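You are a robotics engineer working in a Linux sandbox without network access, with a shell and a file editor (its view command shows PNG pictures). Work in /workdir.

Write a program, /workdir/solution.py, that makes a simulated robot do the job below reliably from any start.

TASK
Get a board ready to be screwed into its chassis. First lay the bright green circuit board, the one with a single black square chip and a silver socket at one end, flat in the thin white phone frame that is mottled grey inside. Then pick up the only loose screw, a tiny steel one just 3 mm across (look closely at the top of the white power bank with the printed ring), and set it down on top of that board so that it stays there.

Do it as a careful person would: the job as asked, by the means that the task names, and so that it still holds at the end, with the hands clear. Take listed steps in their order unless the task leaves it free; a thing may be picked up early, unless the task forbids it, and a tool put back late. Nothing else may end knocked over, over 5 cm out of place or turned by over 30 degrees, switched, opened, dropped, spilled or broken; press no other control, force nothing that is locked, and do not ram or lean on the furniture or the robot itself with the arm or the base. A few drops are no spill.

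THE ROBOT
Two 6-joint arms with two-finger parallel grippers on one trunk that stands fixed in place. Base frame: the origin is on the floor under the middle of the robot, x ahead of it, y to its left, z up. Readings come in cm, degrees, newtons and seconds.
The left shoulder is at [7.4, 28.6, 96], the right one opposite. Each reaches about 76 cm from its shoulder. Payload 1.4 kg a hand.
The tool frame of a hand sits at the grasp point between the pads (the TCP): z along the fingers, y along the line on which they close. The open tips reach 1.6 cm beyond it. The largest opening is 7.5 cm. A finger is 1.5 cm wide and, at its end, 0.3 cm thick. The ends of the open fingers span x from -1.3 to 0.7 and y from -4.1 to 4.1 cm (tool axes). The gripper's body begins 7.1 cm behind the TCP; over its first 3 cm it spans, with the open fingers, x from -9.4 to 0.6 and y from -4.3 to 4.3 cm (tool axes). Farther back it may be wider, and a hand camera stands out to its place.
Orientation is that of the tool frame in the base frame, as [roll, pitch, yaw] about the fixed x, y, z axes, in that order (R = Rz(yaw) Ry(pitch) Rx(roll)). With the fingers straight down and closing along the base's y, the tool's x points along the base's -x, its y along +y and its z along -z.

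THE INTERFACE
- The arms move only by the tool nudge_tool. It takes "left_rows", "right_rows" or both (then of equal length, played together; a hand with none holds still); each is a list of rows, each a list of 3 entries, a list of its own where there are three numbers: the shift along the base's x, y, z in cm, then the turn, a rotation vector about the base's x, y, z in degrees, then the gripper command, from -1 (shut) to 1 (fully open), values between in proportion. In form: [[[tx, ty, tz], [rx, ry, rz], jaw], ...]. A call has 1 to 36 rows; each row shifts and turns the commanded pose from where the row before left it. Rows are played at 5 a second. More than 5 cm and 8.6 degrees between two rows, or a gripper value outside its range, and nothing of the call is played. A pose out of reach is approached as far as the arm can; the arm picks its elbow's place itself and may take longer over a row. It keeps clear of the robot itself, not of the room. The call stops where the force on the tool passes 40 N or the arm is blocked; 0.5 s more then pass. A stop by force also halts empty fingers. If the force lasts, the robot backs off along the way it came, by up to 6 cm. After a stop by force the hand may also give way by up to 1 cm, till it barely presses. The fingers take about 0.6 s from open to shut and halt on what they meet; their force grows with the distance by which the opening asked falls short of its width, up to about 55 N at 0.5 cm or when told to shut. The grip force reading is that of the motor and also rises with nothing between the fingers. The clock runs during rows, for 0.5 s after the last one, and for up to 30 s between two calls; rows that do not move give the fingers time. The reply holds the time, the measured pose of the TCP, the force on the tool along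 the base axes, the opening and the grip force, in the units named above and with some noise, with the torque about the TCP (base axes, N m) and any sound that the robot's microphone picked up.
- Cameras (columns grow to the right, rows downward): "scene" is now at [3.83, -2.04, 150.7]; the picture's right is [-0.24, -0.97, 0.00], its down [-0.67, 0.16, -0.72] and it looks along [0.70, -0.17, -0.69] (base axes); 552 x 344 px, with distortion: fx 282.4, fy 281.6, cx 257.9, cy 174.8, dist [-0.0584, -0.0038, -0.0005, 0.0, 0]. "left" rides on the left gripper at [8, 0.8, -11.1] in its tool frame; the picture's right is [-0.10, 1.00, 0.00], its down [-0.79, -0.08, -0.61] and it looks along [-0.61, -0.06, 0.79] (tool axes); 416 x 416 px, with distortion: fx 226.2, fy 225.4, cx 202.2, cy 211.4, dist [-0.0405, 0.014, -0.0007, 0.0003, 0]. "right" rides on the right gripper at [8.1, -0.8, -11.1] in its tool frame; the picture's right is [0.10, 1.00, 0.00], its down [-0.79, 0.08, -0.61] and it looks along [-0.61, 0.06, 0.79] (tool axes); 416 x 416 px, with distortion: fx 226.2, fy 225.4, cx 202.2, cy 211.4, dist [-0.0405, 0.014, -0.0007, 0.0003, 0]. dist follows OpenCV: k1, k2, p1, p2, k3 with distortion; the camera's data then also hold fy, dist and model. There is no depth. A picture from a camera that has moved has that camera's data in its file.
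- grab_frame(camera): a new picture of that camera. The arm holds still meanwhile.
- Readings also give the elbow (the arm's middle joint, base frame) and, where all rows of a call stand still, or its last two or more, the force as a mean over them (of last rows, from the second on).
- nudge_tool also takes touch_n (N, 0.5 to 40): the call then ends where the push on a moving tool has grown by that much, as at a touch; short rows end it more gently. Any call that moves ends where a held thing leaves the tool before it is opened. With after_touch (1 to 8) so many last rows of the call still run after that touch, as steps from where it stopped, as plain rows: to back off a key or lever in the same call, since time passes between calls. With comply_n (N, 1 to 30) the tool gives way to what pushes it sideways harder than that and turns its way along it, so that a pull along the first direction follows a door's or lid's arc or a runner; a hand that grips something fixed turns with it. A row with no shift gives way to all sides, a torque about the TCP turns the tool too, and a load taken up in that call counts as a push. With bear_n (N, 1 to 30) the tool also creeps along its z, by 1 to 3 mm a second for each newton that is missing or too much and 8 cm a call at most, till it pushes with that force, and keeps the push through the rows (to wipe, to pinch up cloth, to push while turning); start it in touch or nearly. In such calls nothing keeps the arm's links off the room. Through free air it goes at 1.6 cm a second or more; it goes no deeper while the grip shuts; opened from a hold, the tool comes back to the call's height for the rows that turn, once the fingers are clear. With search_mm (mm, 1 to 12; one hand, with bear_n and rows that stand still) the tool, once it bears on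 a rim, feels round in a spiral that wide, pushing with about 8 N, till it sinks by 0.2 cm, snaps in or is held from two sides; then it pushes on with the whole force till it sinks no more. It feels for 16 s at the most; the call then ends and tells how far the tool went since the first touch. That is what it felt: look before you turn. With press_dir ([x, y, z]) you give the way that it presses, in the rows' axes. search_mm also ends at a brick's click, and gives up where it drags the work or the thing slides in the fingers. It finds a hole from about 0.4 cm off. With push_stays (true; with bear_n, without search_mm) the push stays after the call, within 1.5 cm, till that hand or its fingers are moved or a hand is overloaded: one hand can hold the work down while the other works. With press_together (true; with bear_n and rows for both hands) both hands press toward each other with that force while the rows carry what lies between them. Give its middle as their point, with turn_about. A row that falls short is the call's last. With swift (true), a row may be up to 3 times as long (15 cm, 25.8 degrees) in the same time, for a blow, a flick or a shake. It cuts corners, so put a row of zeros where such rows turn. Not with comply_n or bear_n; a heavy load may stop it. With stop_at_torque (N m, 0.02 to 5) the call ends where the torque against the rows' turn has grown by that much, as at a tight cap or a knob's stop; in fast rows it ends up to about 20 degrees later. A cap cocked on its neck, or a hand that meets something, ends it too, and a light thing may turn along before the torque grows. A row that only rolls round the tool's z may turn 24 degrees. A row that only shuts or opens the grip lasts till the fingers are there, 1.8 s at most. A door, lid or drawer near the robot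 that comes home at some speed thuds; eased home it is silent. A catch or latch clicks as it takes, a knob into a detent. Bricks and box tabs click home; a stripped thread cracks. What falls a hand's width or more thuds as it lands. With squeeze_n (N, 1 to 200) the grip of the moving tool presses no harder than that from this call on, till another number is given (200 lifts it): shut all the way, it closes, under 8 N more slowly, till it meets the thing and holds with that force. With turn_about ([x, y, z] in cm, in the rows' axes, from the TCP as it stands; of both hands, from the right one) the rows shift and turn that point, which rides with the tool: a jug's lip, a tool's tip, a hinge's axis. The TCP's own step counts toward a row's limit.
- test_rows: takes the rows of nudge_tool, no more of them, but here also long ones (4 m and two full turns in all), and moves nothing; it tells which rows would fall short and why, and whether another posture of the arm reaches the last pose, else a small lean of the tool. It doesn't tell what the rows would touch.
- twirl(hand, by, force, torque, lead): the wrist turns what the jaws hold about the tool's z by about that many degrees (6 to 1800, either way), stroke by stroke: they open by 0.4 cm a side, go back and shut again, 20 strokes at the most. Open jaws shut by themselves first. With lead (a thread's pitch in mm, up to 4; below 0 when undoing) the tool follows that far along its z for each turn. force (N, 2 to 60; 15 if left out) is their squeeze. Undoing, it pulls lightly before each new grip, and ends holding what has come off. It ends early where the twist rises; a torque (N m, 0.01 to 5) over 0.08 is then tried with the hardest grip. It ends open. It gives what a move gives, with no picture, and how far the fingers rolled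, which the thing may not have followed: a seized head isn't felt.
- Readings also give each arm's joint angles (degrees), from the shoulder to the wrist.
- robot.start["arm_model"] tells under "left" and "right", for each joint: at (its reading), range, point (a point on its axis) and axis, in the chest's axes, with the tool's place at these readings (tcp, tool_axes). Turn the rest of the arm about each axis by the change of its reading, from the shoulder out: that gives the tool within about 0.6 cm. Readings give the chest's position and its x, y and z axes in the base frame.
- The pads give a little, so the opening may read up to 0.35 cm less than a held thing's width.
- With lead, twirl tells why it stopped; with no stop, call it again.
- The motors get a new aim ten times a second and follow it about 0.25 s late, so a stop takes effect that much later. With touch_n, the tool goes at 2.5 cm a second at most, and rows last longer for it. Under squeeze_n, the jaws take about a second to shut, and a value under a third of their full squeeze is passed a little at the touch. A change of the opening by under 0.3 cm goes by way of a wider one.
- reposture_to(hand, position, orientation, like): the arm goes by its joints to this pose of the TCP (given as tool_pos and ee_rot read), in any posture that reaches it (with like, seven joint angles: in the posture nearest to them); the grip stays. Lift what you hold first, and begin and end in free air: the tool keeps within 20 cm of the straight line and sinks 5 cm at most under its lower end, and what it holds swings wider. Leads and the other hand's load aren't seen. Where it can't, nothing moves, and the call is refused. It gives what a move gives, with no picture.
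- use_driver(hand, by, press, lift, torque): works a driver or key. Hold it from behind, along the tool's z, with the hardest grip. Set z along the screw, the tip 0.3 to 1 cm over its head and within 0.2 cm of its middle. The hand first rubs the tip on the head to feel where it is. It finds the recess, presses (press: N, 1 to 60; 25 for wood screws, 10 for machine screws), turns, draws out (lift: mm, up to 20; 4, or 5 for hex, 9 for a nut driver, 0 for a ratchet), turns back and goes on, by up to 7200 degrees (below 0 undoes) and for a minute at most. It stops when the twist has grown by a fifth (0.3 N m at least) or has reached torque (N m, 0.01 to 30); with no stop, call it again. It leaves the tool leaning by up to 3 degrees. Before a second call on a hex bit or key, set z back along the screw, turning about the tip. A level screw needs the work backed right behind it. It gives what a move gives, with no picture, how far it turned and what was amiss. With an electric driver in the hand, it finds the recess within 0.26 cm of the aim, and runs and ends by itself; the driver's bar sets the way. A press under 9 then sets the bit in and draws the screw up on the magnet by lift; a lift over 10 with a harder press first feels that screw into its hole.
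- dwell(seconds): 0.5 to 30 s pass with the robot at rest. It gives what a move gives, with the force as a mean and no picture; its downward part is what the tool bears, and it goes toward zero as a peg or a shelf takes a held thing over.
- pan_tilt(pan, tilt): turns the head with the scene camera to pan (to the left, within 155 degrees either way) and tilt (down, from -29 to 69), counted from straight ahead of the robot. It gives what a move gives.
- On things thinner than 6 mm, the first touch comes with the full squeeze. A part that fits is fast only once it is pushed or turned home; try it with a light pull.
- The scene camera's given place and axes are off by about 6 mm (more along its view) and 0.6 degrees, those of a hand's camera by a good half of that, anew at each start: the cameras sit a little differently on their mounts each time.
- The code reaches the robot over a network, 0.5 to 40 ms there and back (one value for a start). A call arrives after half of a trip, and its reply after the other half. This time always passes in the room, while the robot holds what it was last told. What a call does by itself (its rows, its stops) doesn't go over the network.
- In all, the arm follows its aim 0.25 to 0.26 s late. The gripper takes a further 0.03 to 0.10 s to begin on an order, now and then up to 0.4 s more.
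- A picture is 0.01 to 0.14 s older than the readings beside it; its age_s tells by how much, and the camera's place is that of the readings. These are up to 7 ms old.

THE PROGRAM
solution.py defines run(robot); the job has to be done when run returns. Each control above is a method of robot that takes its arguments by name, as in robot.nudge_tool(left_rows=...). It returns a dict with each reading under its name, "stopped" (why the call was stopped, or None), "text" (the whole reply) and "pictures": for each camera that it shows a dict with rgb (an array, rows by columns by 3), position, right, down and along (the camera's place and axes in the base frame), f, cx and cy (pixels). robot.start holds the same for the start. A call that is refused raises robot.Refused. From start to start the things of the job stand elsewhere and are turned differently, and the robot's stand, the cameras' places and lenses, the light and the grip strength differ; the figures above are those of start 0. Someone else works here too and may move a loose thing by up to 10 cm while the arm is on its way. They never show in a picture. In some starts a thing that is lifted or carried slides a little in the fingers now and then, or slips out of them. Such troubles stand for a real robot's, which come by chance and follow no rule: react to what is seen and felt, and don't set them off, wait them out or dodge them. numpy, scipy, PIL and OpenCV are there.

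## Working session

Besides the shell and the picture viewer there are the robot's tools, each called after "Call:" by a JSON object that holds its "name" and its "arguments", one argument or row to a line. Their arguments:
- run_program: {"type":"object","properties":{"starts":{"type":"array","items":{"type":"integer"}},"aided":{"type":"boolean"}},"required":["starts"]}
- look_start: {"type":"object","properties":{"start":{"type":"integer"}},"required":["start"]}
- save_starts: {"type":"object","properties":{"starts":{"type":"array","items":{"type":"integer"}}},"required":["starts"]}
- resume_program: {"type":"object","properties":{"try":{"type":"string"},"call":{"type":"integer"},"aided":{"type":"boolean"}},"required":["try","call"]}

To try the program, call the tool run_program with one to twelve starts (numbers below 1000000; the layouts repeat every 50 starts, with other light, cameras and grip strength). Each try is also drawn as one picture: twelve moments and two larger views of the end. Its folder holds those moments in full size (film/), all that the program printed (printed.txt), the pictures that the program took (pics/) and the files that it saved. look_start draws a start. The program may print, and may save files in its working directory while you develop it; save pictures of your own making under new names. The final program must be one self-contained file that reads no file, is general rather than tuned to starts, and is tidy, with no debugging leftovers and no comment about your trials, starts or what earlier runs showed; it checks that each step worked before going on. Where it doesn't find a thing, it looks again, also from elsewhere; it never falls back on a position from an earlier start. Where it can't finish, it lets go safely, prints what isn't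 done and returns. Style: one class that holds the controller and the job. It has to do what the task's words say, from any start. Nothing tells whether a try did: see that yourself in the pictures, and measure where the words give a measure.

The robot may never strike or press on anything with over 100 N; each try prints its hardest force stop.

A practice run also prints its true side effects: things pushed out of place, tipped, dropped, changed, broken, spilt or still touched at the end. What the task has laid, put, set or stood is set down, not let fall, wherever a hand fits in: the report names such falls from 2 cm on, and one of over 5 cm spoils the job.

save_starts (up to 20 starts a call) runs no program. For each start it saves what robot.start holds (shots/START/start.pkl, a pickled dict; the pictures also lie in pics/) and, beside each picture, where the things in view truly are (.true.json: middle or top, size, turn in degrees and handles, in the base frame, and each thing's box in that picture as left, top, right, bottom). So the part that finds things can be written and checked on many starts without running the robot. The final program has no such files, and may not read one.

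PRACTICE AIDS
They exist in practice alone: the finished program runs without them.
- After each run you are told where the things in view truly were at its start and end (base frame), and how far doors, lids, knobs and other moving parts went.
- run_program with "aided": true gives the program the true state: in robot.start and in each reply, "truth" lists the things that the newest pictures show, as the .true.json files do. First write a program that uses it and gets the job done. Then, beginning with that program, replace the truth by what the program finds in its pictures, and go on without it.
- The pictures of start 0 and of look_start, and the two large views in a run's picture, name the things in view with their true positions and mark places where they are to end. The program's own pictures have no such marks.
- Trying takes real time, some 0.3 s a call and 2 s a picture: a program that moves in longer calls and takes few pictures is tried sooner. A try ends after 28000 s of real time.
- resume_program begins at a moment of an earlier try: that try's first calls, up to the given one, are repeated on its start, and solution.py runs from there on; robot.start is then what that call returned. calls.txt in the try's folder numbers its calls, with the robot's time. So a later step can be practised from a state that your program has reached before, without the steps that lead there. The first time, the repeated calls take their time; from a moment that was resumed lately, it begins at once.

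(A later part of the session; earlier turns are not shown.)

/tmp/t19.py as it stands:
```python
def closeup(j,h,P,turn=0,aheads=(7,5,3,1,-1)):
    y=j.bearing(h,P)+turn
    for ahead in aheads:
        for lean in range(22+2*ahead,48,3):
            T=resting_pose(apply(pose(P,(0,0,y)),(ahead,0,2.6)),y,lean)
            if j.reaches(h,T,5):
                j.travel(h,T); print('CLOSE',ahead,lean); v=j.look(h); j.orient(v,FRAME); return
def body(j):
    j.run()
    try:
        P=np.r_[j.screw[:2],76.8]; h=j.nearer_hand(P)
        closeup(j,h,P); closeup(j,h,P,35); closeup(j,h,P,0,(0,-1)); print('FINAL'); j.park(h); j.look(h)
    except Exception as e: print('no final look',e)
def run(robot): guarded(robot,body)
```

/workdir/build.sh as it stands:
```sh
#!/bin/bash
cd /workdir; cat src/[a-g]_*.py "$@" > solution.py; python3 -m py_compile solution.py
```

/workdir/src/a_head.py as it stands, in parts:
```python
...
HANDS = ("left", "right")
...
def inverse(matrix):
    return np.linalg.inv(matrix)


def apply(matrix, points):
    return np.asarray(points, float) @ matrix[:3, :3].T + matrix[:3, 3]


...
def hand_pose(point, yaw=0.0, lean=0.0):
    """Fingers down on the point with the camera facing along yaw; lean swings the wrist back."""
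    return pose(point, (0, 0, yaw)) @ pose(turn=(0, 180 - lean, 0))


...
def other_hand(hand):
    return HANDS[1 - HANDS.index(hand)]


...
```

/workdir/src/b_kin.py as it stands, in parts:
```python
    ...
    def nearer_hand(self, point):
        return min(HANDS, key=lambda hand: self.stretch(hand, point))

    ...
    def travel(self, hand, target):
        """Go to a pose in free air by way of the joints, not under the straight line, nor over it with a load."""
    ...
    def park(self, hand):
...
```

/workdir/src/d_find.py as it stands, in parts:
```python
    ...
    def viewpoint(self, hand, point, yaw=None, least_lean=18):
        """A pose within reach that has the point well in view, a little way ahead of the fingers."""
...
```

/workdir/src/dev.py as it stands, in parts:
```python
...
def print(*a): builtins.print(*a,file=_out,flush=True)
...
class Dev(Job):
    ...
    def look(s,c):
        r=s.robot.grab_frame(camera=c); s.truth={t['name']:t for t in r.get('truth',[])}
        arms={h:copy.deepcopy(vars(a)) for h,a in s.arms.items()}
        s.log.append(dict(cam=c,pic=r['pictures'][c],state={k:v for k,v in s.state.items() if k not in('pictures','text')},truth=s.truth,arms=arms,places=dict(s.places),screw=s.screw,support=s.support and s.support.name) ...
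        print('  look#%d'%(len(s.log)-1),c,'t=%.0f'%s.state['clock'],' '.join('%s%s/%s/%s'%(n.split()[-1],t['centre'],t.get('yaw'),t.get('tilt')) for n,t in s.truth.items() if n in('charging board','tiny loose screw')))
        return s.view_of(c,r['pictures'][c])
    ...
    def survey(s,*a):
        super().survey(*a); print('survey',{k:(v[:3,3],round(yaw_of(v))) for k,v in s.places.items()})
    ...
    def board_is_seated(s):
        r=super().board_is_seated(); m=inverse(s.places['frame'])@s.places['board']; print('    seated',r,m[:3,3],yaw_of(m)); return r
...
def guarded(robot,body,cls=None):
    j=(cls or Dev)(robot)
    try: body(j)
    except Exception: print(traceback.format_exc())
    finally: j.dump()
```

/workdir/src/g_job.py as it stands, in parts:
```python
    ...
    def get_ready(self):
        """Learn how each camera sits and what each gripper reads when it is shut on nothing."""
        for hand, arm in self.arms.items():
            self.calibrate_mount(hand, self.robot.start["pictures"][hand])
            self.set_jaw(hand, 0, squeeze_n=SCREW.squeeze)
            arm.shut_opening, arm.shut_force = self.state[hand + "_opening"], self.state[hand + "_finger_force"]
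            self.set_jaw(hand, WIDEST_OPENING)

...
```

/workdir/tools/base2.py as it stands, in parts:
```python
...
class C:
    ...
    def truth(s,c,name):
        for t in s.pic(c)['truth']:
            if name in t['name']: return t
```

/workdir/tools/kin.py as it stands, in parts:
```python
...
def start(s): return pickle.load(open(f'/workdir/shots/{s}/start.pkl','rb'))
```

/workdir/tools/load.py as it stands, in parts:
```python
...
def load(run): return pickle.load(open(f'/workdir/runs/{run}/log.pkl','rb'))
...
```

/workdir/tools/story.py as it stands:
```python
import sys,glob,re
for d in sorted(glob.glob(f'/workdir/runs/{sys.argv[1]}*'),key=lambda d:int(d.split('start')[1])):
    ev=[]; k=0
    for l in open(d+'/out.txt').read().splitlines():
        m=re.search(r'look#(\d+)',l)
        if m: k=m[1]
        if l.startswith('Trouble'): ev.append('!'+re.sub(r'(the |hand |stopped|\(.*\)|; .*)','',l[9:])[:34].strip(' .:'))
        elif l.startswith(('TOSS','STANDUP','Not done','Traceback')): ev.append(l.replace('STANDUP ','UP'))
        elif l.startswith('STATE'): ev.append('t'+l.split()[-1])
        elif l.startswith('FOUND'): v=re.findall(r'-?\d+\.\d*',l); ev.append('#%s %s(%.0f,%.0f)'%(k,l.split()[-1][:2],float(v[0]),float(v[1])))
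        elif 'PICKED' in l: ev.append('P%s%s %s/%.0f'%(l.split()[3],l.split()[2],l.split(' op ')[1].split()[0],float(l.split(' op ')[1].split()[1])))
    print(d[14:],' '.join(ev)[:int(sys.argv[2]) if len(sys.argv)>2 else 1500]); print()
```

```bash
cd /workdir && python3 tools/story.py 054 2500; grep -n "FOUND\|PICKED\|PLAN\|Trouble\|STANDUP\|look#" runs/054_start154/out.txt | cut -c1-200 | sed -n 12,130p
```

```text
054_start151 !right :  in row 8 : held thing lef !right :  in row 8 : held thing lef !fingers missed board #35 ba(43,21) !fingers missed screw #44 ba(43,21) Pl14 0.0/44 #51 bo(53,-1)

054_start154 !frame is out of reach with this gr #15 ba(53,17) Pl14 0.0/36 #30 No(57,31) !board is out of reach #33 No(57,31) Pl14 0.24/13 UP2 #38 No(57,30) Pl12 0.24/7 #43 No(50,0) Pr18 0.0/30 UP3 #48 No(49,-0) !fingers missed screw #54 No(49,1) !fingers missed screw #59 No(48,-2) Pr14 0.25/11 UP4 #63 No(48,-1) Pr14 0.24/10 !right :  in row 12 : held thing le #71 No(52,2) Pl16 0.21/10 #77 bo(67,-2)

40:  look#10 right t=90 board[53.5, -16.9, 76.3]/-58.0/0
45:  look#11 right t=100 board[53.5, -16.9, 76.3]/-58.0/0
51:  look#12 right t=109 board[68.9, -2.7, 80.4]/-9.0/30
64:  look#13 right t=158 board[68.4, -3.3, 76.9]/-17.0/0
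68:  look#14 left t=171 board[68.4, -3.3, 76.9]/-17.0/0
70:  look#15 left t=173 board[68.4, -3.3, 76.9]/-17.0/0 screw[52.9, 16.9, 77.9]/-90.0/0
73:FOUND [52.95 16.58 77.8 ] power bank
74:PLAN left board ((-2.6, 0, 0.16), 46) 2.1s
75:  look#16 left t=178 board[68.4, -3.3, 76.9]/-17.0/0
77:  look#17 left t=181 board[68.4, -3.3, 76.9]/-17.0/0
80:  look#18 left t=188 board[68.4, -3.3, 76.9]/-17.0/0
86:  look#19 left t=200 board[68.4, -3.3, 76.9]/-17.0/0 screw[52.9, 16.9, 77.9]/-90.0/0
93:  look#20 left t=210 board[68.4, -3.3, 76.9]/-17.0/0 screw[52.9, 16.9, 77.9]/-90.0/0
100:    PICKED lean 14 l true [53.21 16.63 78.04] lag [0.27 0.03 0.55] [ 0.2 -0.9  0. ] F [0.25, 0.06, 1.43] op 0.0 36.5  213.8
102:  look#21 left t=219 board[68.4, -3.3, 76.9]/-17.0/0
104:  look#22 left t=222 board[68.4, -3.3, 76.9]/-17.0/0
107:  look#23 left t=224 board[68.4, -3.3, 76.9]/-17.0/0
109:  look#24 left t=226 board[68.4, -3.3, 76.9]/-17.0/0
112:  look#25 left t=229 board[68.4, -3.3, 76.9]/-17.0/0
114:  look#26 left t=232 board[68.4, -3.3, 76.9]/-17.0/0 screw[56.2, 30.6, 76.1]/48.0/116
117:  look#27 left t=234 board[68.4, -3.3, 76.9]/-17.0/0
121:  look#28 left t=237 board[68.4, -3.3, 76.9]/-17.0/0
124:  look#29 left t=240 board[68.4, -3.3, 76.9]/-17.0/0
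127:  look#30 left t=244 board[68.4, -3.3, 76.9]/-17.0/0
131:FOUND [56.82 31.16 76.  ] None
132:Trouble: the board is out of reach.
134:  look#31 scene t=251 board[68.4, -3.3, 76.9]/-17.0/0
136:  look#32 right t=258 board[68.4, -3.3, 76.9]/-17.0/0
139:  look#33 left t=268 board[68.4, -3.3, 76.9]/-17.0/0
142:FOUND [57.13 30.66 76.  ] None
143:PLAN left board ((-2.6, 0, 0.16), 46) 1.6s
144:  look#34 left t=274 board[68.4, -3.3, 76.9]/-17.0/0
147:  look#35 left t=282 board[68.4, -3.3, 76.9]/-17.0/0 screw[56.2, 30.6, 76.1]/48.0/116
153:  look#36 left t=289 board[68.4, -3.3, 76.9]/-17.0/0
160:  look#37 left t=302 board[68.4, -3.3, 76.9]/-17.0/0
167:    PICKED lean 14 l true [56.67 30.65 76.78] lag [0.16 0.04 0.53] [ 0.3 -0.3 -0. ] F [-0.37, 0.06, 1.72] op 0.24 12.6  307.0
169:STANDUP 2
170:  look#38 left t=312 board[68.4, -3.3, 76.9]/-17.0/0
173:FOUND [56.97 30.41 76.  ] None
175:  look#39 left t=316 board[68.4, -3.3, 76.9]/-17.0/0
181:  look#40 left t=327 board[68.4, -3.3, 76.9]/-17.0/0
188:  look#41 left t=341 board[68.4, -3.3, 76.9]/-17.0/0
195:    PICKED lean 12 l true [56.77 30.53 76.67] lag [0.49 0.23 0.58] [ 0.7 -0.5  0. ] F [6.23, 0.42, 2.37] op 0.24 7.2  344.2
197:  look#42 left t=353 board[68.4, -3.3, 76.9]/-17.0/0
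204:  look#43 right t=379 board[68.4, -3.3, 76.9]/-17.0/0
208:FOUND [49.71  0.37 76.  ] None
209:PLAN right board ((-2.6, 0, 0.16), 46) 2.3s
211:  look#44 right t=388 board[68.4, -3.3, 76.9]/-17.0/0 screw[49.4, -0.2, 76.1]/172.0/0
218:  look#45 right t=402 board[68.4, -3.3, 76.9]/-17.0/0
225:  look#46 right t=418 board[68.4, -3.3, 76.9]/-17.0/0
235:  look#47 right t=433 board[68.4, -3.3, 76.9]/-17.0/0
242:    PICKED lean 18 r true [49.75 -0.04 76.05] lag [0.2  0.2  0.62] [ 0.3 -0.2 -0. ] F [1.02, 0.81, 1.61] op 0.0 29.9  437.6
244:STANDUP 3
245:  look#48 right t=442 board[68.4, -3.3, 76.9]/-17.0/0
249:FOUND [49.4 -0.2 76. ] None
251:  look#49 right t=448 board[68.4, -3.3, 76.9]/-17.0/0 screw[49.5, -0.1, 76.1]/163.0/0
258:  look#50 right t=458 board[68.4, -3.3, 76.9]/-17.0/0
265:  look#51 right t=471 board[68.4, -3.3, 76.9]/-17.0/0
273:Trouble: the fingers missed the screw.
275:  look#52 scene t=489 board[68.4, -3.3, 76.9]/-17.0/0
277:  look#53 right t=496 board[68.4, -3.3, 76.9]/-17.0/0
280:  look#54 right t=498 board[68.4, -3.3, 76.9]/-17.0/0
284:FOUND [49.4   0.54 76.  ] None
285:PLAN right board ((-2.6, 0, 0.16), 46) 2.2s
287:  look#55 right t=506 board[68.4, -3.3, 76.9]/-17.0/0 screw[49.2, 0.1, 76.1]/161.0/0
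294:  look#56 right t=520 board[68.4, -3.3, 76.9]/-17.0/0
302:Trouble: the fingers missed the screw.
304:  look#57 scene t=538 board[68.4, -3.3, 76.9]/-17.0/0
306:  look#58 right t=546 board[68.4, -3.3, 76.9]/-17.0/0
309:  look#59 left t=559 board[68.4, -3.3, 76.9]/-17.0/0
313:FOUND [47.82 -1.59 76.  ] None
314:PLAN right board ((-2.6, 0, 0.16), 46) 2.3s
316:  look#60 right t=578 board[68.4, -3.3, 76.9]/-17.0/0
318:  look#61 right t=579 board[68.4, -3.3, 76.9]/-17.0/0
324:  look#62 right t=593 board[68.4, -3.3, 76.9]/-17.0/0
330:    PICKED lean 14 r true [48.28 -0.4  76.12] lag [0.34 0.27 0.59] [ 0.6 -0.5 -0.1] F [-4.62, -3.13, 1.11] op 0.25 10.8  597.1
332:STANDUP 4
333:  look#63 right t=603 board[68.4, -3.3, 76.9]/-17.0/0
337:FOUND [47.85 -0.87 76.  ] None
339:  look#64 right t=607 board[68.4, -3.3, 76.9]/-17.0/0
346:  look#65 right t=621 board[68.4, -3.3, 76.9]/-17.0/0
352:  look#66 right t=636 board[68.4, -3.3, 76.9]/-17.0/0
361:  look#67 right t=655 board[68.4, -3.3, 76.9]/-17.0/0
370:  look#68 right t=679 board[68.4, -3.3, 76.9]/-17.0/0
376:    PICKED lean 14 r true [48.54 -0.35 76.1 ] lag [0.63 0.29 0.61] [ 0.6 -0.6 -0.1] F [-2.38, -1.17, 1.22] op 0.24 10.5  683.1
378:Trouble: the right hand stopped: stopped in row 12 (right hand): the held thing left the tool; the commanded pose is now the measured one.
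380:  look#69 scene t=700 board[68.4, -3.3, 76.9]/-17.0/0
382:  look#70 right t=708 board[68.4, -3.3, 76.9]/-17.0/0
385:  look#71 left t=720 board[68.4, -3.3, 76.9]/-17.0/0
389:FOUND [51.8  2.1 76. ] None
390:PLAN left board ((-2.6, 0, 0.16), 46) 2.7s
391:  look#72 left t=726 board[68.4, -3.3, 76.9]/-17.0/0
394:  look#73 left t=734 board[68.4, -3.3, 76.9]/-17.0/0 screw[51.8, 2.7, 76.1]/-26.0/115
400:  look#74 left t=754 board[68.4, -3.3, 76.9]/-17.0/0
407:  look#75 left t=768 board[68.4, -3.3, 76.9]/-17.0/0
414:    PICKED lean 16 l true [51.96  2.12 76.54] lag [ 0.35 -0.09  0.63] [-0.4 -0.7  0.1] F [-3.27, 1.74, 2.21] op 0.21 9.9  772.9
415:  look#76 left t=779 board[68.4, -3.3, 76.9]/-17.0/0
423:  look#77 right t=811 board[69.3, -3.6, 76.9]/-18.0/0
427:FOUND [66.62 -2.28 76.16] board
429:  look#78 right t=826 board[69.3, -3.6, 76.9]/-18.0/0
432:  look#79 right t=827 board[69.3, -3.6, 76.9]/-18.0/0
435:  look#80 right t=836 board[69.3, -3.6, 76.9]/-18.0/0
```

```bash
cd /workdir && sed -n 80,102p runs/054_start154/out.txt | cut -c1-220; cd runs/053_start154/pics; ls *.png | tr '\n' ' ' | cut -c1-1500; cat 203_right.json | head -c 900
```

```text
  look#18 left t=188 board[68.4, -3.3, 76.9]/-17.0/0
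    spot power bank [53.36 14.85 76.  ] 93.3 err [ 3.56 -2.57  0.   -0.02] q [14.2 52.  63.1 48.8 85.5 -0.3]
    specks bank 15.5@[53.1 16.7] 3.3@[50.4  7.3] 3.2@[50.4 12.5]
    poised l true [53.87 16.5  79.51] lag [-0.01 -0.03  0.37] [-0.1 -0.1  0.1] F [-5.9, 1.1, -0.4] op 3.02 0.0  194.1
    trace z-floor/aim-floor 2.31/1.60 1.76/1.25 1.71/0.90 1.68/0.55 1.66/0.20 1.76/1.14
    down l true [53.34 16.59 78.1 ] lag [ 0.19 -0.06  0.62] [-0.2 -0.6 -0. ] F [5.6, -1.2, 0.9] op 3.02 0.1  200.0
  look#19 left t=200 board[68.4, -3.3, 76.9]/-17.0/0 screw[52.9, 16.9, 77.9]/-90.0/0
    spot power bank [53.27 14.83 76.  ] 92.8 err [ 4.46 -0.25  0.    0.09] q [14.3 55.8 63.5 48.5 85.7 -0.4]
    specks bank 9.3@[53.  16.6] 4.5@[55.2 16.4] 3.6@[54.9 15.2]
    sighted miss [-0.35  0.11 -0.19]
    poised l true [53.3  16.45 78.68] lag [-0.15 -0.04 -0.47] [0.2 0.4 0.1] F [3.4, -0.9, -1.7] op 3.02 0.1  205.0
    trace z-floor/aim-floor 2.07/1.60 1.93/1.25 1.87/0.90 1.83/0.55 1.89/1.32
    down l true [53.14 16.48 78.23] lag [ 0.2  -0.12  0.56] [-0.1 -0.7 -0.1] F [5.0, -1.3, 4.5] op 3.02 0.0  210.2
  look#20 left t=210 board[68.4, -3.3, 76.9]/-17.0/0 screw[52.9, 16.9, 77.9]/-90.0/0
    spot power bank [52.99 14.67 76.  ] 92.9 err [ 3.55  0.15  0.   -0.09] q [14.4 51.9 71.  42.  85.6  0. ]
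    specks bank 17.2@[52.9 16.5] 6.0@[54.9 15.7] 5.5@[54.1 16.8]
    sighted miss [-0.18 -0.   -0.06]
    landed miss [ 0.16 -0.05  0.1 ] [-0.8  0.2  0.1] l true [53.14 16.48 78.05] lag [ 0.2  -0.12  0.56] [-0.1 -0.7 -0.1] F [5.0, -1.3, 4.5] op 3.02 0.0  210.2
    jaw 0.9 l true [53.19 16.65 78.01] lag [0.26 0.05 0.52] [ 0.3 -0.8  0. ] F [-0.6, 0.48, 2.05] op 0.92 0.2  212.5
    jaw 0.0 l true [53.21 16.63 78.04] lag [0.27 0.03 0.55] [ 0.2 -0.9  0. ] F [0.25, 0.06, 1.43] op 0.0 36.5  213.8
    PICKED lean 14 l true [53.21 16.63 78.04] lag [0.27 0.03 0.55] [ 0.2 -0.9  0. ] F [0.25, 0.06, 1.43] op 0.0 36.5  213.8
    jaw 0.7 l true [53.19 16.57 78.05] lag [ 0.25 -0.03  0.56] [ 0.2 -0.9  0. ] F [-2.31, 0.96, 1.24] op 0.6 0.1  215.1
  look#21 left t=219 board[68.4, -3.3, 76.9]/-17.0/0
000_left.png 000_right.png 000_scene.png 011_scene.png 014_right.png 017_right.png 019_right.png 024_right.png 026_right.png 036_right.png 041_right.png 057_right.png 062_left.png 065_left.png 068_left.png 070_left.png 074_left.png 083_left.png 093_left.png 105_left.png 111_left.png 130_right.png 132_right.png 136_left.png 138_left.png 141_left.png 143_left.png 146_left.png 158_left.png 169_left.png 181_left.png 190_left.png 201_scene.png 203_right.png 205_right.png 207_right.png 211_left.png 213_left.png 215_left.png 217_left.png 219_left.png 222_left.png 226_right.png 228_right.png 232_left.png 235_right.png 239_left.png 242_right.png 246_left.png 248_left.png 250_left.png 252_left.png 254_left.png 256_left.png 259_left.png 261_left.png 264_scene.png 266_right.png 268_right.png 271_left.png 273_left.png 276_left.png 278_left.png 280_left.png 282_left.png 284_left.png 286_left.png 289_right.png 293_left.png 296_right.png 300_left.png 303_right.png 306_left.png 309_left.png 311_left.png 313_left.png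 315_left.png 317_left.png 319_left.png 322_scene.png 324_right.png 327_left.png 331_right.png 334_left.png 336_left.png 338_left.png 340_left.png 342_left.png 344_left.png 346_left.png 350_right.png 353_left.png 356_right.png 360_left.png 363_left.png 365_left.png 367_left.png 369_left.png 371_left.png 373_left.png 375_left.png 379_scene.png 381_right.png 384_left.png 387_right.png 391_left.png 393_left.png 395_left.png 397_left.png 399_left.png 401_left.png 403_left.png 406_right
{"position": [47.75, -12.24, 90.66], "right": [-0.4934, 0.8685, -0.0485], "down": [0.2731, 0.2076, 0.9393], "along": [0.8258, 0.4502, -0.3396], "f": 226.2, "cx": 202.2, "cy": 211.4, "fy": 225.4, "dist": [-0.0405, 0.014, -0.0007, 0.0003, 0], "model": "radial", "age_s": 0.128}
```

```bash
cd /workdir && cat > /tmp/m1.py <<'EOF'
import cv2,sys,numpy as np
d=sys.argv[1]; ims=[]
for a in sys.argv[2:]:
    n,*r=a.split(':')
    im=cv2.imread(f'/workdir/runs/{d}/pics/{n}.png')
    if r:
        x,y,w=map(int,r[0].split(',')); im=im[max(0,y-w):y+w,max(0,x-w):x+w]
    im=cv2.resize(im,(520,520),interpolation=cv2.INTER_CUBIC)
    cv2.putText(im,n,(5,15),0,.5,(0,255,255),1); ims.append(im)
while len(ims)%3: ims.append(ims[0]*0)
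cv2.imwrite('/workdir/view/a.png',np.vstack([np.hstack(ims[i:i+3]) for i in range(0,len(ims),3)]))
EOF
python3 /tmp/m1.py 053_start154 057_right:200,200,120 205_right:200,200,120 207_right:200,200,120 190_left:200,200,120 211_left 213_left
```

```text
(no output)
```

View /workdir/view/a.png

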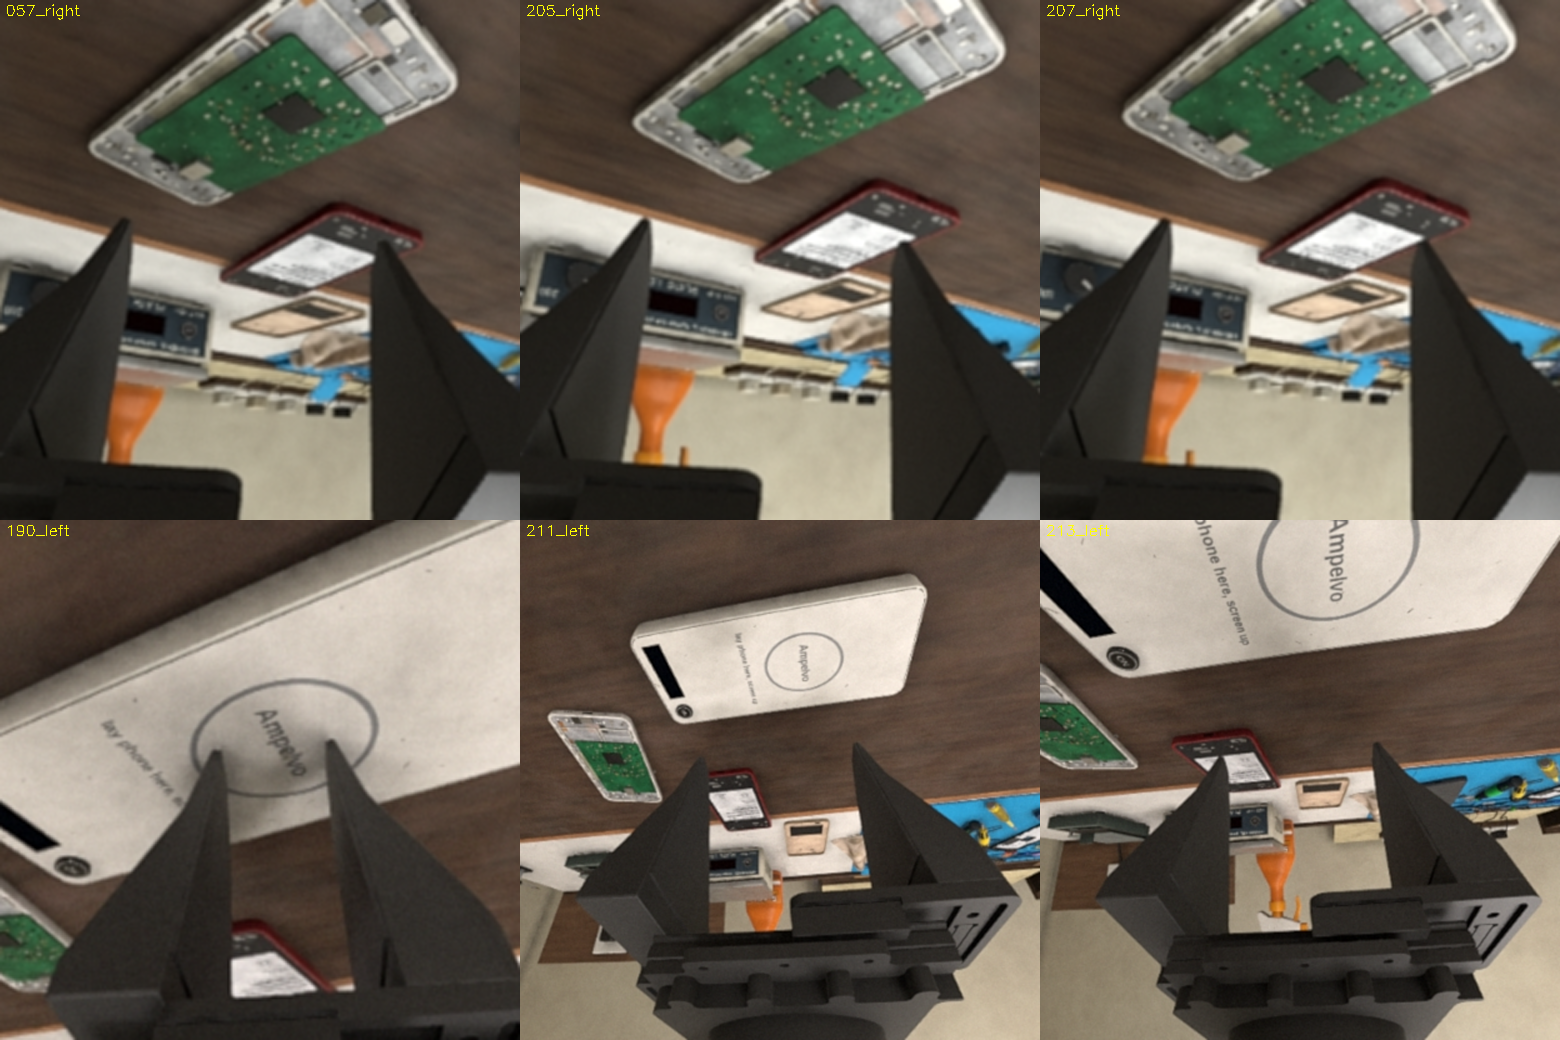

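```bash
cd /workdir && ls /tmp/t*.py tools; grep -l "arm_model\|start.pkl" /tmp/t*.py; cat /tmp/t18.py | head -40; grep -n "n$\|pan_tilt" runs/053_start151/calls.txt | grep pan_tilt | head -12; python3 - <<'EOF'
import pickle,glob
print(glob.glob('/workdir/shots/*')[:50])
EOF
```

```text
/tmp/t.py
/tmp/t1.py
/tmp/t10.py
/tmp/t11.py
/tmp/t12.py
/tmp/t13.py
/tmp/t14.py
/tmp/t15.py
/tmp/t16.py
/tmp/t17.py
/tmp/t18.py
/tmp/t19.py
/tmp/t2.py
/tmp/t3.py
/tmp/t4.py
/tmp/t5.py
/tmp/t6.py
/tmp/t7.py
/tmp/t8.py
/tmp/t9.py

tools:
base.py
base2.py
close.py
cyc.py
cyc.sh
cyc2.py
cyc3.py
ed.py
evb.py
evw.py
fin.py
finger.npy
held.py
kin.py
lg.py
load.py
mkds.py
mont.py
picks.py
putpos.py
puts.py
res.py
shb.py
shift.py
shw.py
story.py
summ.py
vis.py
class Dev4(Dev):
    tilt=None; tossed=False
    def look(s,c):
        v=super().look(c); t=s.truth.get('tiny loose screw')
        if t and t['centre'][2]<78.2 and not s.holds(c if c!='scene' else 'left'):
            if t['tilt']!=s.tilt: print('STATE tilt',t['tilt'])
            s.tilt=t['tilt']
        return v
    def closeup(j,h):
        j.tilt=None; y=j.bearing(h,j.screw); P=apply(pose(j.screw,(0,0,y)),(5,0,0)); P[2]=79.3
        for lean in range(30,48,3):
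            T=resting_pose(P,y,lean)
            if j.reaches(h,T): break
        j.travel(h,raised(T,1)); j.look(h)
    def set_screw(j):
        rng=np.random.default_rng(int(j.places['board'][0,3]*100)+len(j.troubles))
        for k in range(6):
            if j.tossed: break
            j.find_screw(); h=j.nearer_hand(j.screw); j.bare_view=j.bare_view or j.board_view
            if k: j.park(other_hand(h)); j.closeup(h)
            if j.tilt: break
            j.pick_screw(h,8); j.rise(h); P=apply(j.places['power bank'],j.relay_spot())+[2,0,0]
            T=resting_pose(P,j.bearing(h,P)+rng.choice([-70,-35,0,35,70]),53)
            if not j.reaches(h,T): T=resting_pose(P,j.bearing(h,P),53)
            j.travel(h,raised(T,4.2)); j.travel(h,raised(T,3.0)); j.screw,j.support=j.where(h)[:3,3],None; print('TOSS'); j.release(h)
        j.tossed=True; j.troubles=j.troubles if j.poor_grips else []
        super().set_screw()
def body(j):
    j.run()
    try:
        P=j.screw if j.screw is not None else j.places['board'][:3,3]; h=j.nearer_hand(P); P=np.r_[P[:2],76.8]
        st=j.stance(h,P,.7); j.travel(h,j.above(h,resting_pose(P,st.yaw,st.lean),1.8)); print('FINAL'); j.look(h); j.park(h)
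    except Exception as e: print('no final look',e)
def run(robot): guarded(robot,body,Dev4)
7:7 22.8 s pan_tilt
34:34 73.3 s pan_tilt
62:62 124.0 s pan_tilt
90:90 173.8 s pan_tilt
241:241 461.5 s pan_tilt
296:296 572.4 s pan_tilt
351:351 684.5 s pan_tilt
406:406 796.7 s pan_tilt
467:467 938.4 s pan_tilt
['/workdir/shots/3', '/workdir/shots/39', '/workdir/shots/23', '/workdir/shots/33', '/workdir/shots/8', '/workdir/shots/5', '/workdir/shots/17', '/workdir/shots/35', '/workdir/shots/26', '/workdir/shots/27', '/workdir/shots/21', '/workdir/shots/9', '/workdir/shots/2', '/workdir/shots/11', '/workdir/shots/25', '/workdir/shots/13', '/workdir/shots/6', '/workdir/shots/14', '/workdir/shots/19', '/workdir/shots/29', '/workdir/shots/30', '/workdir/shots/24', '/workdir/shots/36', '/workdir/shots/7', '/workdir/shots/0', '/workdir/shots/31', '/workdir/shots/22', '/workdir/shots/20', '/workdir/shots/10', '/workdir/shots/18', '/workdir/shots/15', '/workdir/shots/32', '/workdir/shots/37', '/workdir/shots/12', '/workdir/shots/16', '/workdir/shots/4', '/workdir/shots/38', '/workdir/shots/1', '/workdir/shots/28', '/workdir/shots/34']
```

```bash
cd /workdir && cat > /tmp/t20.py <<'EOF'
class Wrap:
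    def __init__(s,r):
        s.r=r; st=dict(r.start); st['pictures']={h:r.grab_frame(camera=h)['pictures'][h] for h in HANDS}
        if 'arm_model' not in st: st['arm_model']=pickle.load(open('/workdir/shots/0/start.pkl','rb'))['arm_model']
        s.start=st
    def __getattr__(s,n): return getattr(s.r,n)
def body(j):
    j.get_ready(); j.survey(); F=j.places['frame']
    for off in ((0,0),(5,0),(-5,0),(0,5),(0,-5),(10,5),(-10,5),(10,-5),(-10,-5),(0,12),(0,-12)):
        P=apply(F,(*off,0.8)); h=j.nearer_hand(P)
        try:
            j.park(other_hand(h)); closeup(j,h,P,0,(5,3,1))
        except Exception as e: print(e)
        if 'tiny loose screw' in j.truth:
            print('SCREW in frame axes',apply(inverse(F),j.truth['tiny loose screw']['centre'])); break
    j.board_is_seated()
def run(robot): guarded(Wrap(robot),body)
EOF
./build.sh src/dev.py /tmp/t20.py; sed -n 225,242p runs/053_start151/calls.txt | tr '\n' ';'
```

```text
225 437.9 s grab_frame;226 440.8 s nudge_tool;227 440.8 s grab_frame;228 444.1 s nudge_tool;229 444.1 s grab_frame;230 446.7 s nudge_tool;231 446.7 s grab_frame;232 449.1 s nudge_tool;233 449.1 s grab_frame;234 452.6 s nudge_tool;235 452.6 s grab_frame;236 455.1 s nudge_tool;237 455.2 s grab_frame;238 457.5 s nudge_tool;239 457.6 s grab_frame;240 460.5 s nudge_tool;241 461.5 s pan_tilt;242 461.6 s grab_frame;
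```

Call:
{"name": "resume_program", "arguments": {
  "try": "053_start154",
  "call": 169,
  "aided": true
}}

```text
start 154: the program ran to its end; ended at 325 s after 10 calls; force stops 0; side effects: none; picture: runs/055_start154/film.png
truly, at the start (base frame, cm): charging board middle [53.5, -16.9, 76.3], turned -58.0 degrees; white phone frame middle [62.5, -3.6, 76.3], turned -16.0 degrees; wireless power bank middle [52.9, 15.0, 76.9], turned 0.0 degrees; power bank button middle [55.4, 6.9, 77.9], slid to -0.0 (shut 0.0, open 0.2)
truly, at the end (base frame, cm): charging board middle [63.0, -3.6, 76.9], turned -16.0 degrees; white phone frame middle [62.5, -3.9, 76.3], turned -15.0 degrees; power bank button middle [55.6, 7.3, 77.9], slid to -0.0 (shut 0.0, open 0.2); red opened phone middle [73.5, 7.0, 76.4], turned -90.0 degrees; wireless power bank middle [53.1, 15.4, 76.9], turned 0.0 degrees; hot plate dial middle [88.5, -7.8, 78.8], turned to -50.0 degrees (shut -50.0, open 50.0); hot plate power button middle [89.3, 4.8, 79.1], slid to -0.0 (shut 0.0, open 0.2); screen hot plate middle [95.0, -2.0, 79.6], turned -90.0 degrees; gold back cover middle [88.0, 15.5, 76.3], turned -4.0 degrees; battery charger middle [92.5, -25.0, 77.4], turned -90.0 degrees; charger lid middle [93.6, -24.9, 79.3], turned to -0.0 degrees (shut 0.0, open 105.0)
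truly, parts that move: power bank button slides from 0 (shut) to 2 (open) mm: -0 at the start, -0 to -0 on the way, -0 at the end; hot plate dial turns from -50 (shut) to 50 (open) degrees: -50 at the start, -50 to -50 on the way, -50 at the end; charger lid turns from 0 (shut) to 105 (open) degrees: -0 at the start, -0 to -0 on the way, -0 at the end; hot plate power button slides from 0 (shut) to 2 (open) mm: -0 at the start, -0 to -0 on the way, -0 at the end
```

```bash
cd /workdir && ls runs | tail -2; cat runs/055*/out.txt | cut -c1-200 | tail -30; sed -n 90,225p runs/053_start151/calls.txt | awk '{printf "%s:%s:%s ", $1,$2,substr($4,1,1)}'; ls runs/053_start151/pics/*.png | xargs -n1 basename | head -70 | tr '\n' ' '
```

```text
054_start154
055_start154
    jaw 0.0 l true [27.35 40.26 93.59] lag [-0.17 -0.12  0.02] [-0.2  0.2  0.1] F [1.75, 0.16, 0.51] op 0.0 13.4  308.5
    jaw 7.5 l true [27.35 40.26 93.59] lag [-0.17 -0.12  0.02] [-0.2  0.2  0.1] F [1.35, 0.2, 0.36] op 7.48 0.1  310.0
    jaw 0.0 r true [ 27.26 -42.21  93.07] lag [-0.01 -0.03  0.  ] [-0.   0.  -0.1] F [0.18, 0.1, -0.08] op 0.0 25.9  315.8
    jaw 7.5 r true [ 27.27 -42.2   93.07] lag [-0.   -0.02  0.  ] [-0.   0.  -0.1] F [-0.09, -0.14, 0.15] op 7.45 0.0  317.3
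  look#0 scene t=318 board[63.0, -3.6, 76.9]/-16.0/0
survey {'power bank': (array([53.35, 14.85, 76.  ]), 89), 'frame': (array([62.4, -4.1, 76. ]), 164), 'board': (array([63.25, -3.95, 76.  ]), -17)}
name 'closeup' is not defined
name 'closeup' is not defined
name 'closeup' is not defined
name 'closeup' is not defined
name 'closeup' is not defined
name 'closeup' is not defined
name 'closeup' is not defined
name 'closeup' is not defined
name 'closeup' is not defined
name 'closeup' is not defined
name 'closeup' is not defined
  look#1 right t=325 board[63.0, -3.6, 76.9]/-16.0/0
    spot frame [62.63 -3.82 76.  ] 163.4 err [ 0.66 -1.49  0.   -0.02] q [24.4 60.6 42.6 46.7 89.8 -0.3]
    seated True [-0.42 -0.5   0.6 ] 179.55127168960533
90:173.8:p 91:173.8:g 92:180.5:n 93:180.5:g 94:182.7:n 95:182.7:g 96:185.1:n 97:185.2:g 98:187.2:n 99:187.2:g 100:189.7:n 101:193.0:n 102:195.4:n 103:195.4:g 104:197.5:n 105:197.5:g 106:201.1:n 107:202.4:n 108:203.4:n 109:204.3:n 110:205.2:n 111:206.2:n 112:207.1:n 113:207.1:g 114:210.0:n 115:211.9:n 116:214.5:n 117:214.5:g 118:218.2:n 119:219.5:n 120:220.4:n 121:221.4:n 122:222.3:n 123:223.2:n 124:224.6:n 125:226.7:n 126:228.2:n 127:229.8:n 128:236.1:n 129:241.8:n 130:241.8:g 131:245.9:n 132:245.9:g 133:248.6:n 134:248.7:g 135:253.4:n 136:253.5:g 137:258.6:n 138:260.3:n 139:260.3:g 140:264.0:n 141:267.3:n 142:268.6:n 143:269.6:n 144:270.5:n 145:271.4:n 146:272.4:n 147:273.3:n 148:273.3:g 149:275.1:n 150:278.4:n 151:281.7:n 152:283.1:n 153:284.0:n 154:284.9:n 155:285.9:n 156:286.8:n 157:286.8:g 158:288.5:n 159:291.8:n 160:293.2:n 161:294.1:n 162:295.0:n 163:296.0:n 164:296.9:n 165:296.9:g 166:299.2:n 167:300.5:n 168:302.1:n 169:307.9:n 170:307.9:g 171:311.7:n 172:313.1:n 173:314.0:n 174:314.9:n 175:315.9:n 176:316.8:n 177:317.7:n 178:318.6:n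 179:320.3:n 180:322.2:n 181:323.7:n 182:323.8:g 183:325.8:n 184:331.8:n 185:337.7:n 186:337.7:g 187:343.9:n 188:346.8:n 189:346.8:g 190:349.5:n 191:349.6:g 192:351.2:n 193:355.0:n 194:359.9:n 195:359.9:g 196:362.7:n 197:362.7:g 198:367.8:n 199:372.5:n 200:372.6:g 201:377.5:n 202:383.8:n 203:383.9:g 204:389.9:n 205:392.9:n 206:392.9:g 207:395.8:n 208:395.8:g 209:398.4:n 210:398.5:g 211:401.3:n 212:401.3:g 213:403.0:n 214:406.7:n 215:410.2:n 216:410.2:g 217:413.8:n 218:417.1:n 219:417.1:g 220:420.7:n 221:426.2:n 222:426.3:g 223:431.9:n 224:437.9:n 225:437.9:g 000_left.png 000_right.png 000_scene.png 011_scene.png 014_right.png 016_right.png 019_right.png 024_right.png 027_right.png 036_right.png 046_scene.png 049_right.png 051_right.png 054_right.png 059_right.png 062_right.png 071_right.png 082_scene.png 085_right.png 087_right.png 089_right.png 094_right.png 097_right.png 106_right.png 116_scene.png 118_right.png 120_right.png 123_right.png 125_right.png 130_right.png 132_right.png 141_right.png 145_right.png 160_left.png 163_left.png 165_left.png 167_left.png 171_left.png 180_left.png 190_left.png 199_left.png 205_left.png 217_left.png 222_right.png 226_left.png 228_left.png 232_right.png 235_right.png 238_left.png 242_right.png 245_left.png 247_left.png 249_left.png 251_left.png 256_right.png 259_left.png 262_right.png 266_left.png 268_left.png 270_left.png 272_left.png 274_left.png 276_left.png 279_left.png 281_left.png 284_scene.png 286_left.png 288_left.png 290_left.png 292_left.png xargs: basename: terminated by signal 13
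```

```bash
cd /workdir && (sed -n '1,/^def body/p' /tmp/t19.py | head -n -1; cat /tmp/t20.py) > /tmp/t21.py && ./build.sh src/dev.py /tmp/t21.py && python3 /tmp/m1.py 053_start151 160_left:200,150,120 222_right:200,150,120 205_left:200,180,120 217_left:200,180,120 199_left:200,200,80 145_right:200,200,120
```

```text
(no output)
```

View /workdir/view/a.png

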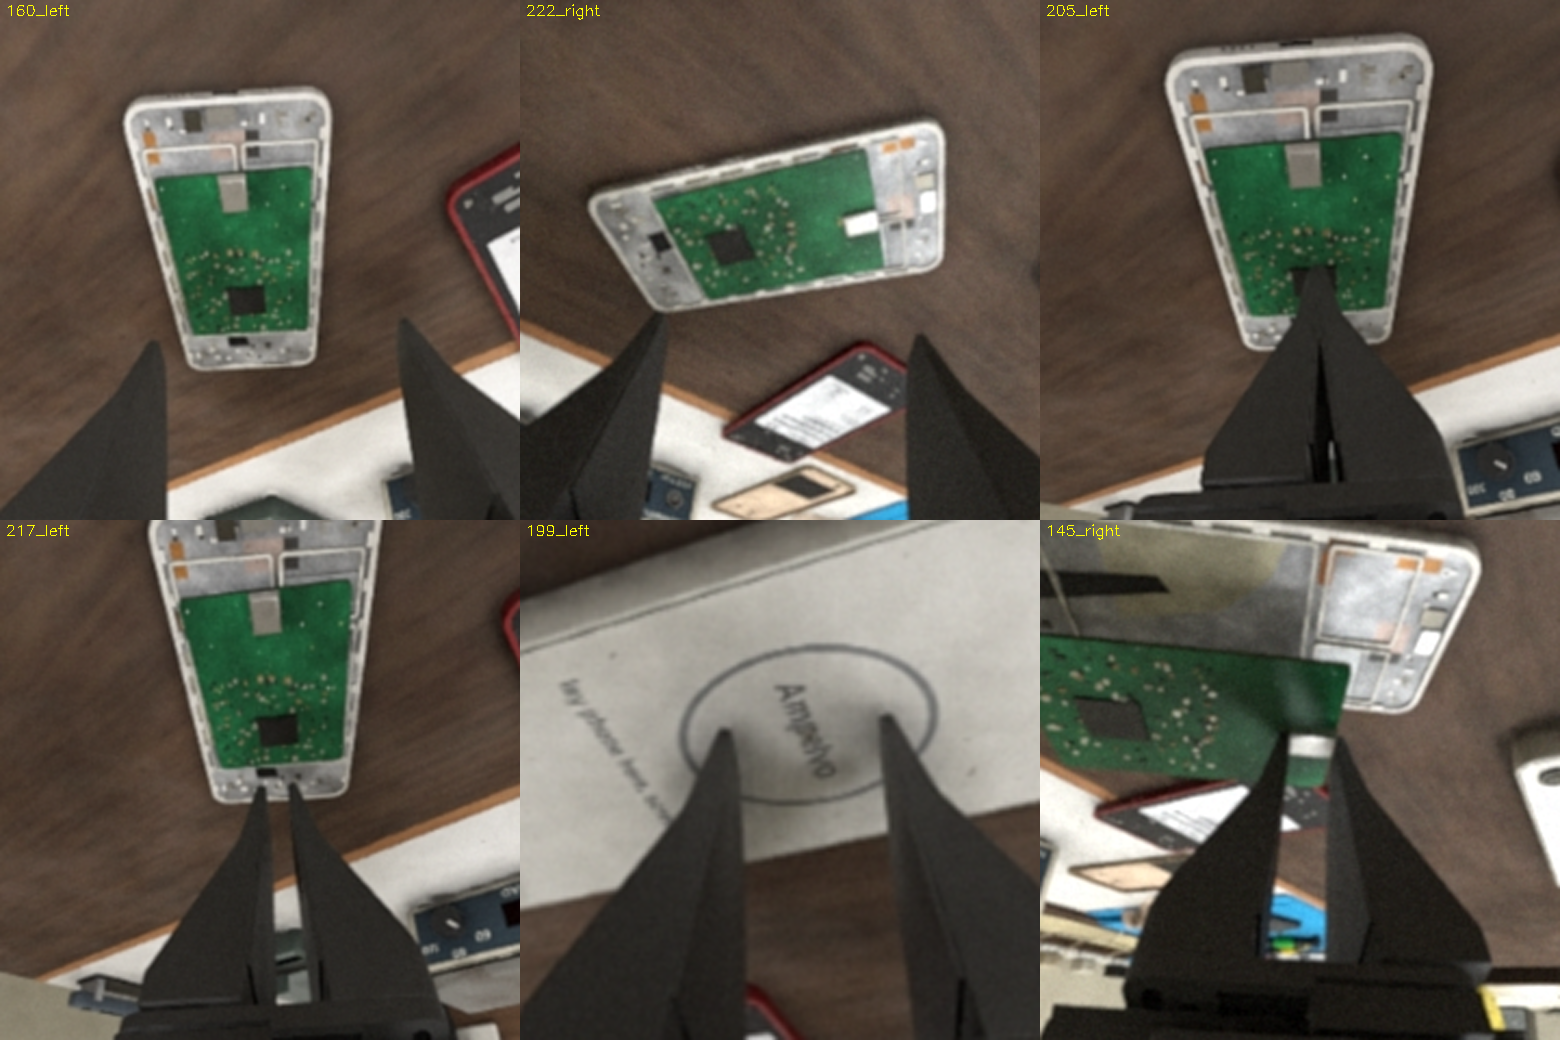

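Call:
{"name": "resume_program", "arguments": {
  "try": "053_start154",
  "call": 169,
  "aided": true
}}

```text
start 154: the program ran to its end; ended at 417 s after 38 calls; force stops 0; side effects: none; picture: runs/056_start154/film.png
truly, at the start (base frame, cm): charging board middle [53.5, -16.9, 76.3], turned -58.0 degrees; white phone frame middle [62.5, -3.6, 76.3], turned -16.0 degrees; wireless power bank middle [52.9, 15.0, 76.9], turned 0.0 degrees; power bank button middle [55.4, 6.9, 77.9], slid to -0.0 (shut 0.0, open 0.2)
truly, at the end (base frame, cm): charging board middle [63.0, -3.6, 76.9], turned -16.0 degrees; white phone frame middle [62.5, -3.9, 76.3], turned -15.0 degrees; tiny loose screw middle [64.8, -0.7, 76.1], turned -138.0 degrees; power bank button middle [55.6, 7.3, 77.9], slid to -0.0 (shut 0.0, open 0.2); red opened phone middle [73.5, 7.0, 76.4], turned -90.0 degrees; wireless power bank middle [53.1, 15.4, 76.9], turned 0.0 degrees; hot plate dial middle [88.5, -7.8, 78.8], turned to -50.0 degrees (shut -50.0, open 50.0); hot plate power button middle [89.3, 4.8, 79.1], slid to -0.0 (shut 0.0, open 0.2); screen hot plate middle [95.0, -2.0, 79.6], turned -90.0 degrees; gold back cover middle [88.0, 15.5, 76.3], turned -4.0 degrees; battery charger middle [92.5, -25.0, 77.4], turned -90.0 degrees; charger lid middle [93.6, -24.9, 79.3], turned to -0.0 degrees (shut 0.0, open 105.0)
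truly, parts that move: power bank button slides from 0 (shut) to 2 (open) mm: -0 at the start, -0 to -0 on the way, -0 at the end; hot plate dial turns from -50 (shut) to 50 (open) degrees: -50 at the start, -50 to -50 on the way, -50 at the end; hot plate power button slides from 0 (shut) to 2 (open) mm: -0 at the start, -0 to -0 on the way, -0 at the end; charger lid turns from 0 (shut) to 105 (open) degrees: -0 at the start, -0 to -0 on the way, -0 at the end; alcohol spray bottle trigger turns from 0 (shut) to 20 (open) degrees: -0 at the start, -0 to -0 on the way, -0 at the end; charger power button slides from 0 (shut) to 2 (open) mm: -0 at the start, -0 to -0 on the way, -0 at the end
```

Call:
{"name": "resume_program", "arguments": {
  "try": "053_start151",
  "call": 186,
  "aided": true
}}

```text
start 151: the program ran to its end; ended at 468 s after 45 calls; force stops 0; side effects: loose screw tipped; picture: runs/057_start151/film.png
truly, at the start (base frame, cm): charging board middle [37.3, -7.1, 76.3], turned -167.0 degrees; white phone frame middle [53.7, -0.2, 76.3], turned -35.0 degrees; power bank button middle [45.4, 11.9, 77.9], slid to -0.0 (shut 0.0, open 0.2); wireless power bank middle [42.9, 20.0, 76.9], turned 0.0 degrees; red opened phone middle [63.5, 12.0, 76.4], turned -90.0 degrees
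truly, at the end (base frame, cm): charging board middle [53.5, 0.0, 76.9], turned 146.0 degrees; white phone frame middle [53.8, -0.2, 76.3], turned -36.0 degrees; tiny loose screw middle [55.6, 13.5, 76.2], turned 83.0 degrees; red opened phone middle [63.5, 12.0, 76.4], turned -90.0 degrees; wireless power bank middle [42.9, 19.9, 76.9], turned 0.0 degrees; hot plate dial middle [78.5, -2.8, 78.8], turned to -50.0 degrees (shut -50.0, open 50.0); hot plate power button middle [79.3, 9.8, 79.1], slid to -0.0 (shut 0.0, open 0.2); gold back cover middle [78.0, 20.5, 76.3], turned -4.0 degrees; screen hot plate middle [85.0, 3.0, 79.6], turned -90.0 degrees; battery charger middle [82.5, -20.0, 77.4], turned -90.0 degrees; charger lid middle [83.7, -19.9, 79.3], turned to -0.0 degrees (shut 0.0, open 105.0); alcohol spray bottle middle [96.0, 10.5, 87.2], turned -90.0 degrees
truly, parts that move: power bank button slides from 0 (shut) to 2 (open) mm: -0 at the start, -0 to -0 on the way, -0 at the end; hot plate dial turns from -50 (shut) to 50 (open) degrees: -50 at the start, -50 to -50 on the way, -50 at the end; charger lid turns from 0 (shut) to 105 (open) degrees: -0 at the start, -0 to -0 on the way, -0 at the end; hot plate power button slides from 0 (shut) to 2 (open) mm: -0 at the start, -0 to -0 on the way, -0 at the end; alcohol spray bottle trigger turns from 0 (shut) to 20 (open) degrees: -0 at the start, -0 to -0 on the way, -0 at the end; charger power button slides from 0 (shut) to 2 (open) mm: -0 at the start, -0 to -0 on the way, -0 at the end
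```

```bash
cd /workdir && ls runs | tail -2; for d in runs/056* runs/057*; do grep -v "jaw\|spot" $d/out.txt | cut -c1-200 | tail -8; done
```

```text
056_start154
057_start151
  look#6 left t=373 board[63.0, -3.6, 76.9]/-16.0/0
CLOSE 5 32
  look#7 right t=387 board[63.0, -3.6, 76.9]/-16.0/0
CLOSE 3 43
  look#8 left t=402 board[63.0, -3.6, 76.9]/-16.0/0 screw[64.8, -0.7, 76.1]/-138.0/0
SCREW in frame axes [-1.39 -3.92  0.1 ]
  look#9 right t=417 board[63.0, -3.6, 76.9]/-16.0/0 screw[64.8, -0.7, 76.1]/-138.0/0
    seated True [-0.43 -0.49  0.6 ] 179.41841315164618
CLOSE 1 45
  look#9 right t=448 board[53.5, 0.0, 76.9]/146.0/0
CLOSE 5 32
  look#10 right t=451 board[53.5, 0.0, 76.9]/146.0/0
CLOSE 5 35
  look#11 left t=466 board[53.5, 0.0, 76.9]/146.0/0
  look#12 left t=468 board[53.5, 0.0, 76.9]/146.0/0 screw[55.6, 13.5, 76.2]/83.0/90
    seated True [0.29 0.01 0.6 ] 1.586606446657108
```

```bash
cd /workdir && cat > /tmp/t22.py <<'EOF'
class Wrap:
    def __init__(s,r):
        s.r=r; st=dict(r.start); st['pictures']={h:r.grab_frame(camera=h)['pictures'][h] for h in HANDS}
        if 'arm_model' not in st: st['arm_model']=pickle.load(open('/workdir/shots/0/start.pkl','rb'))['arm_model']
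        s.start=st
    def __getattr__(s,n): return getattr(s.r,n)
def body(j):
    print(j.state['text'][:900])
    j.look('left')
    P=np.array([55.6,13.5,76.]); j.travel('right',hand_pose((50,-5,90))); j.travel('right',j.viewpoint('right',P,None,30)); j.look('right')
def run(robot): guarded(Wrap(robot),body)
EOF
./build.sh src/dev.py /tmp/t22.py; cat tools/picks.py | head -40
```

```text
import sys,glob,re,numpy as np
def vec(l,k): return np.array([float(x) for x in l.split(k)[1].split('[')[1].split(']')[0].replace(',',' ').split()])
for run in sys.argv[1:]:
  for d in sorted(glob.glob(f'/workdir/runs/{run}_*'),key=lambda d:int(d.split('start')[1])):
    o=open(d+'/out.txt').read().splitlines()
    for i,l in enumerate(o):
        if 'jaw 0.0' in l and any('jaw 0.9' in x for x in o[max(0,i-2):i]):
            p=[x for x in o[:i] if 'jaw 0.9' in x][-1]; t=[x for x in o[:i] if 'trace' in x][-1]; sm=[x for x in o[:i] if 'sighted miss' in x][-1]; ld=[x for x in o[:i] if 'landed miss' in x][-1]
            t=[tuple(map(float,x.split('/'))) for x in t.split()[2:]]; zmin=min(z for z,a in t)
            lean=[x for x in o[i:i+4] if 'PICKED' in x]; f0=[x for x in o[:i] if x.startswith('FOUND')][-1]; f1=([x for x in o[i:] if x.startswith('FOUND')] or [f0])[0]
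            mv=np.linalg.norm((vec(f1,'FOUND')-vec(f0,'FOUND'))[:2]); z=[vec(x,' true')[2] for x in (ld,p,l)]
            print(d[14:].ljust(13),l.split()[2],'bank' if 'bank' in f0 else 'wood','L',lean[0].split()[2] if lean else '?','miss',vec(sm,'miss')[:2],'rise %.2f pre %.2f shut %.2f'%(t[-1][0]-zmin,z[1]-z[0],z[2]-z[1]),'dxy %.2f %.2f'%(np.linalg.norm((vec(p,' true')-vec(ld,' true'))[:2]),np.linalg.norm((vec(l,' true')-vec(p,' true'))[:2])),'lag %.2f'%vec(p,'lag')[2],'op',*l.split(' op ')[1].split()[:2],'MISS' if mv<2 else '')
```

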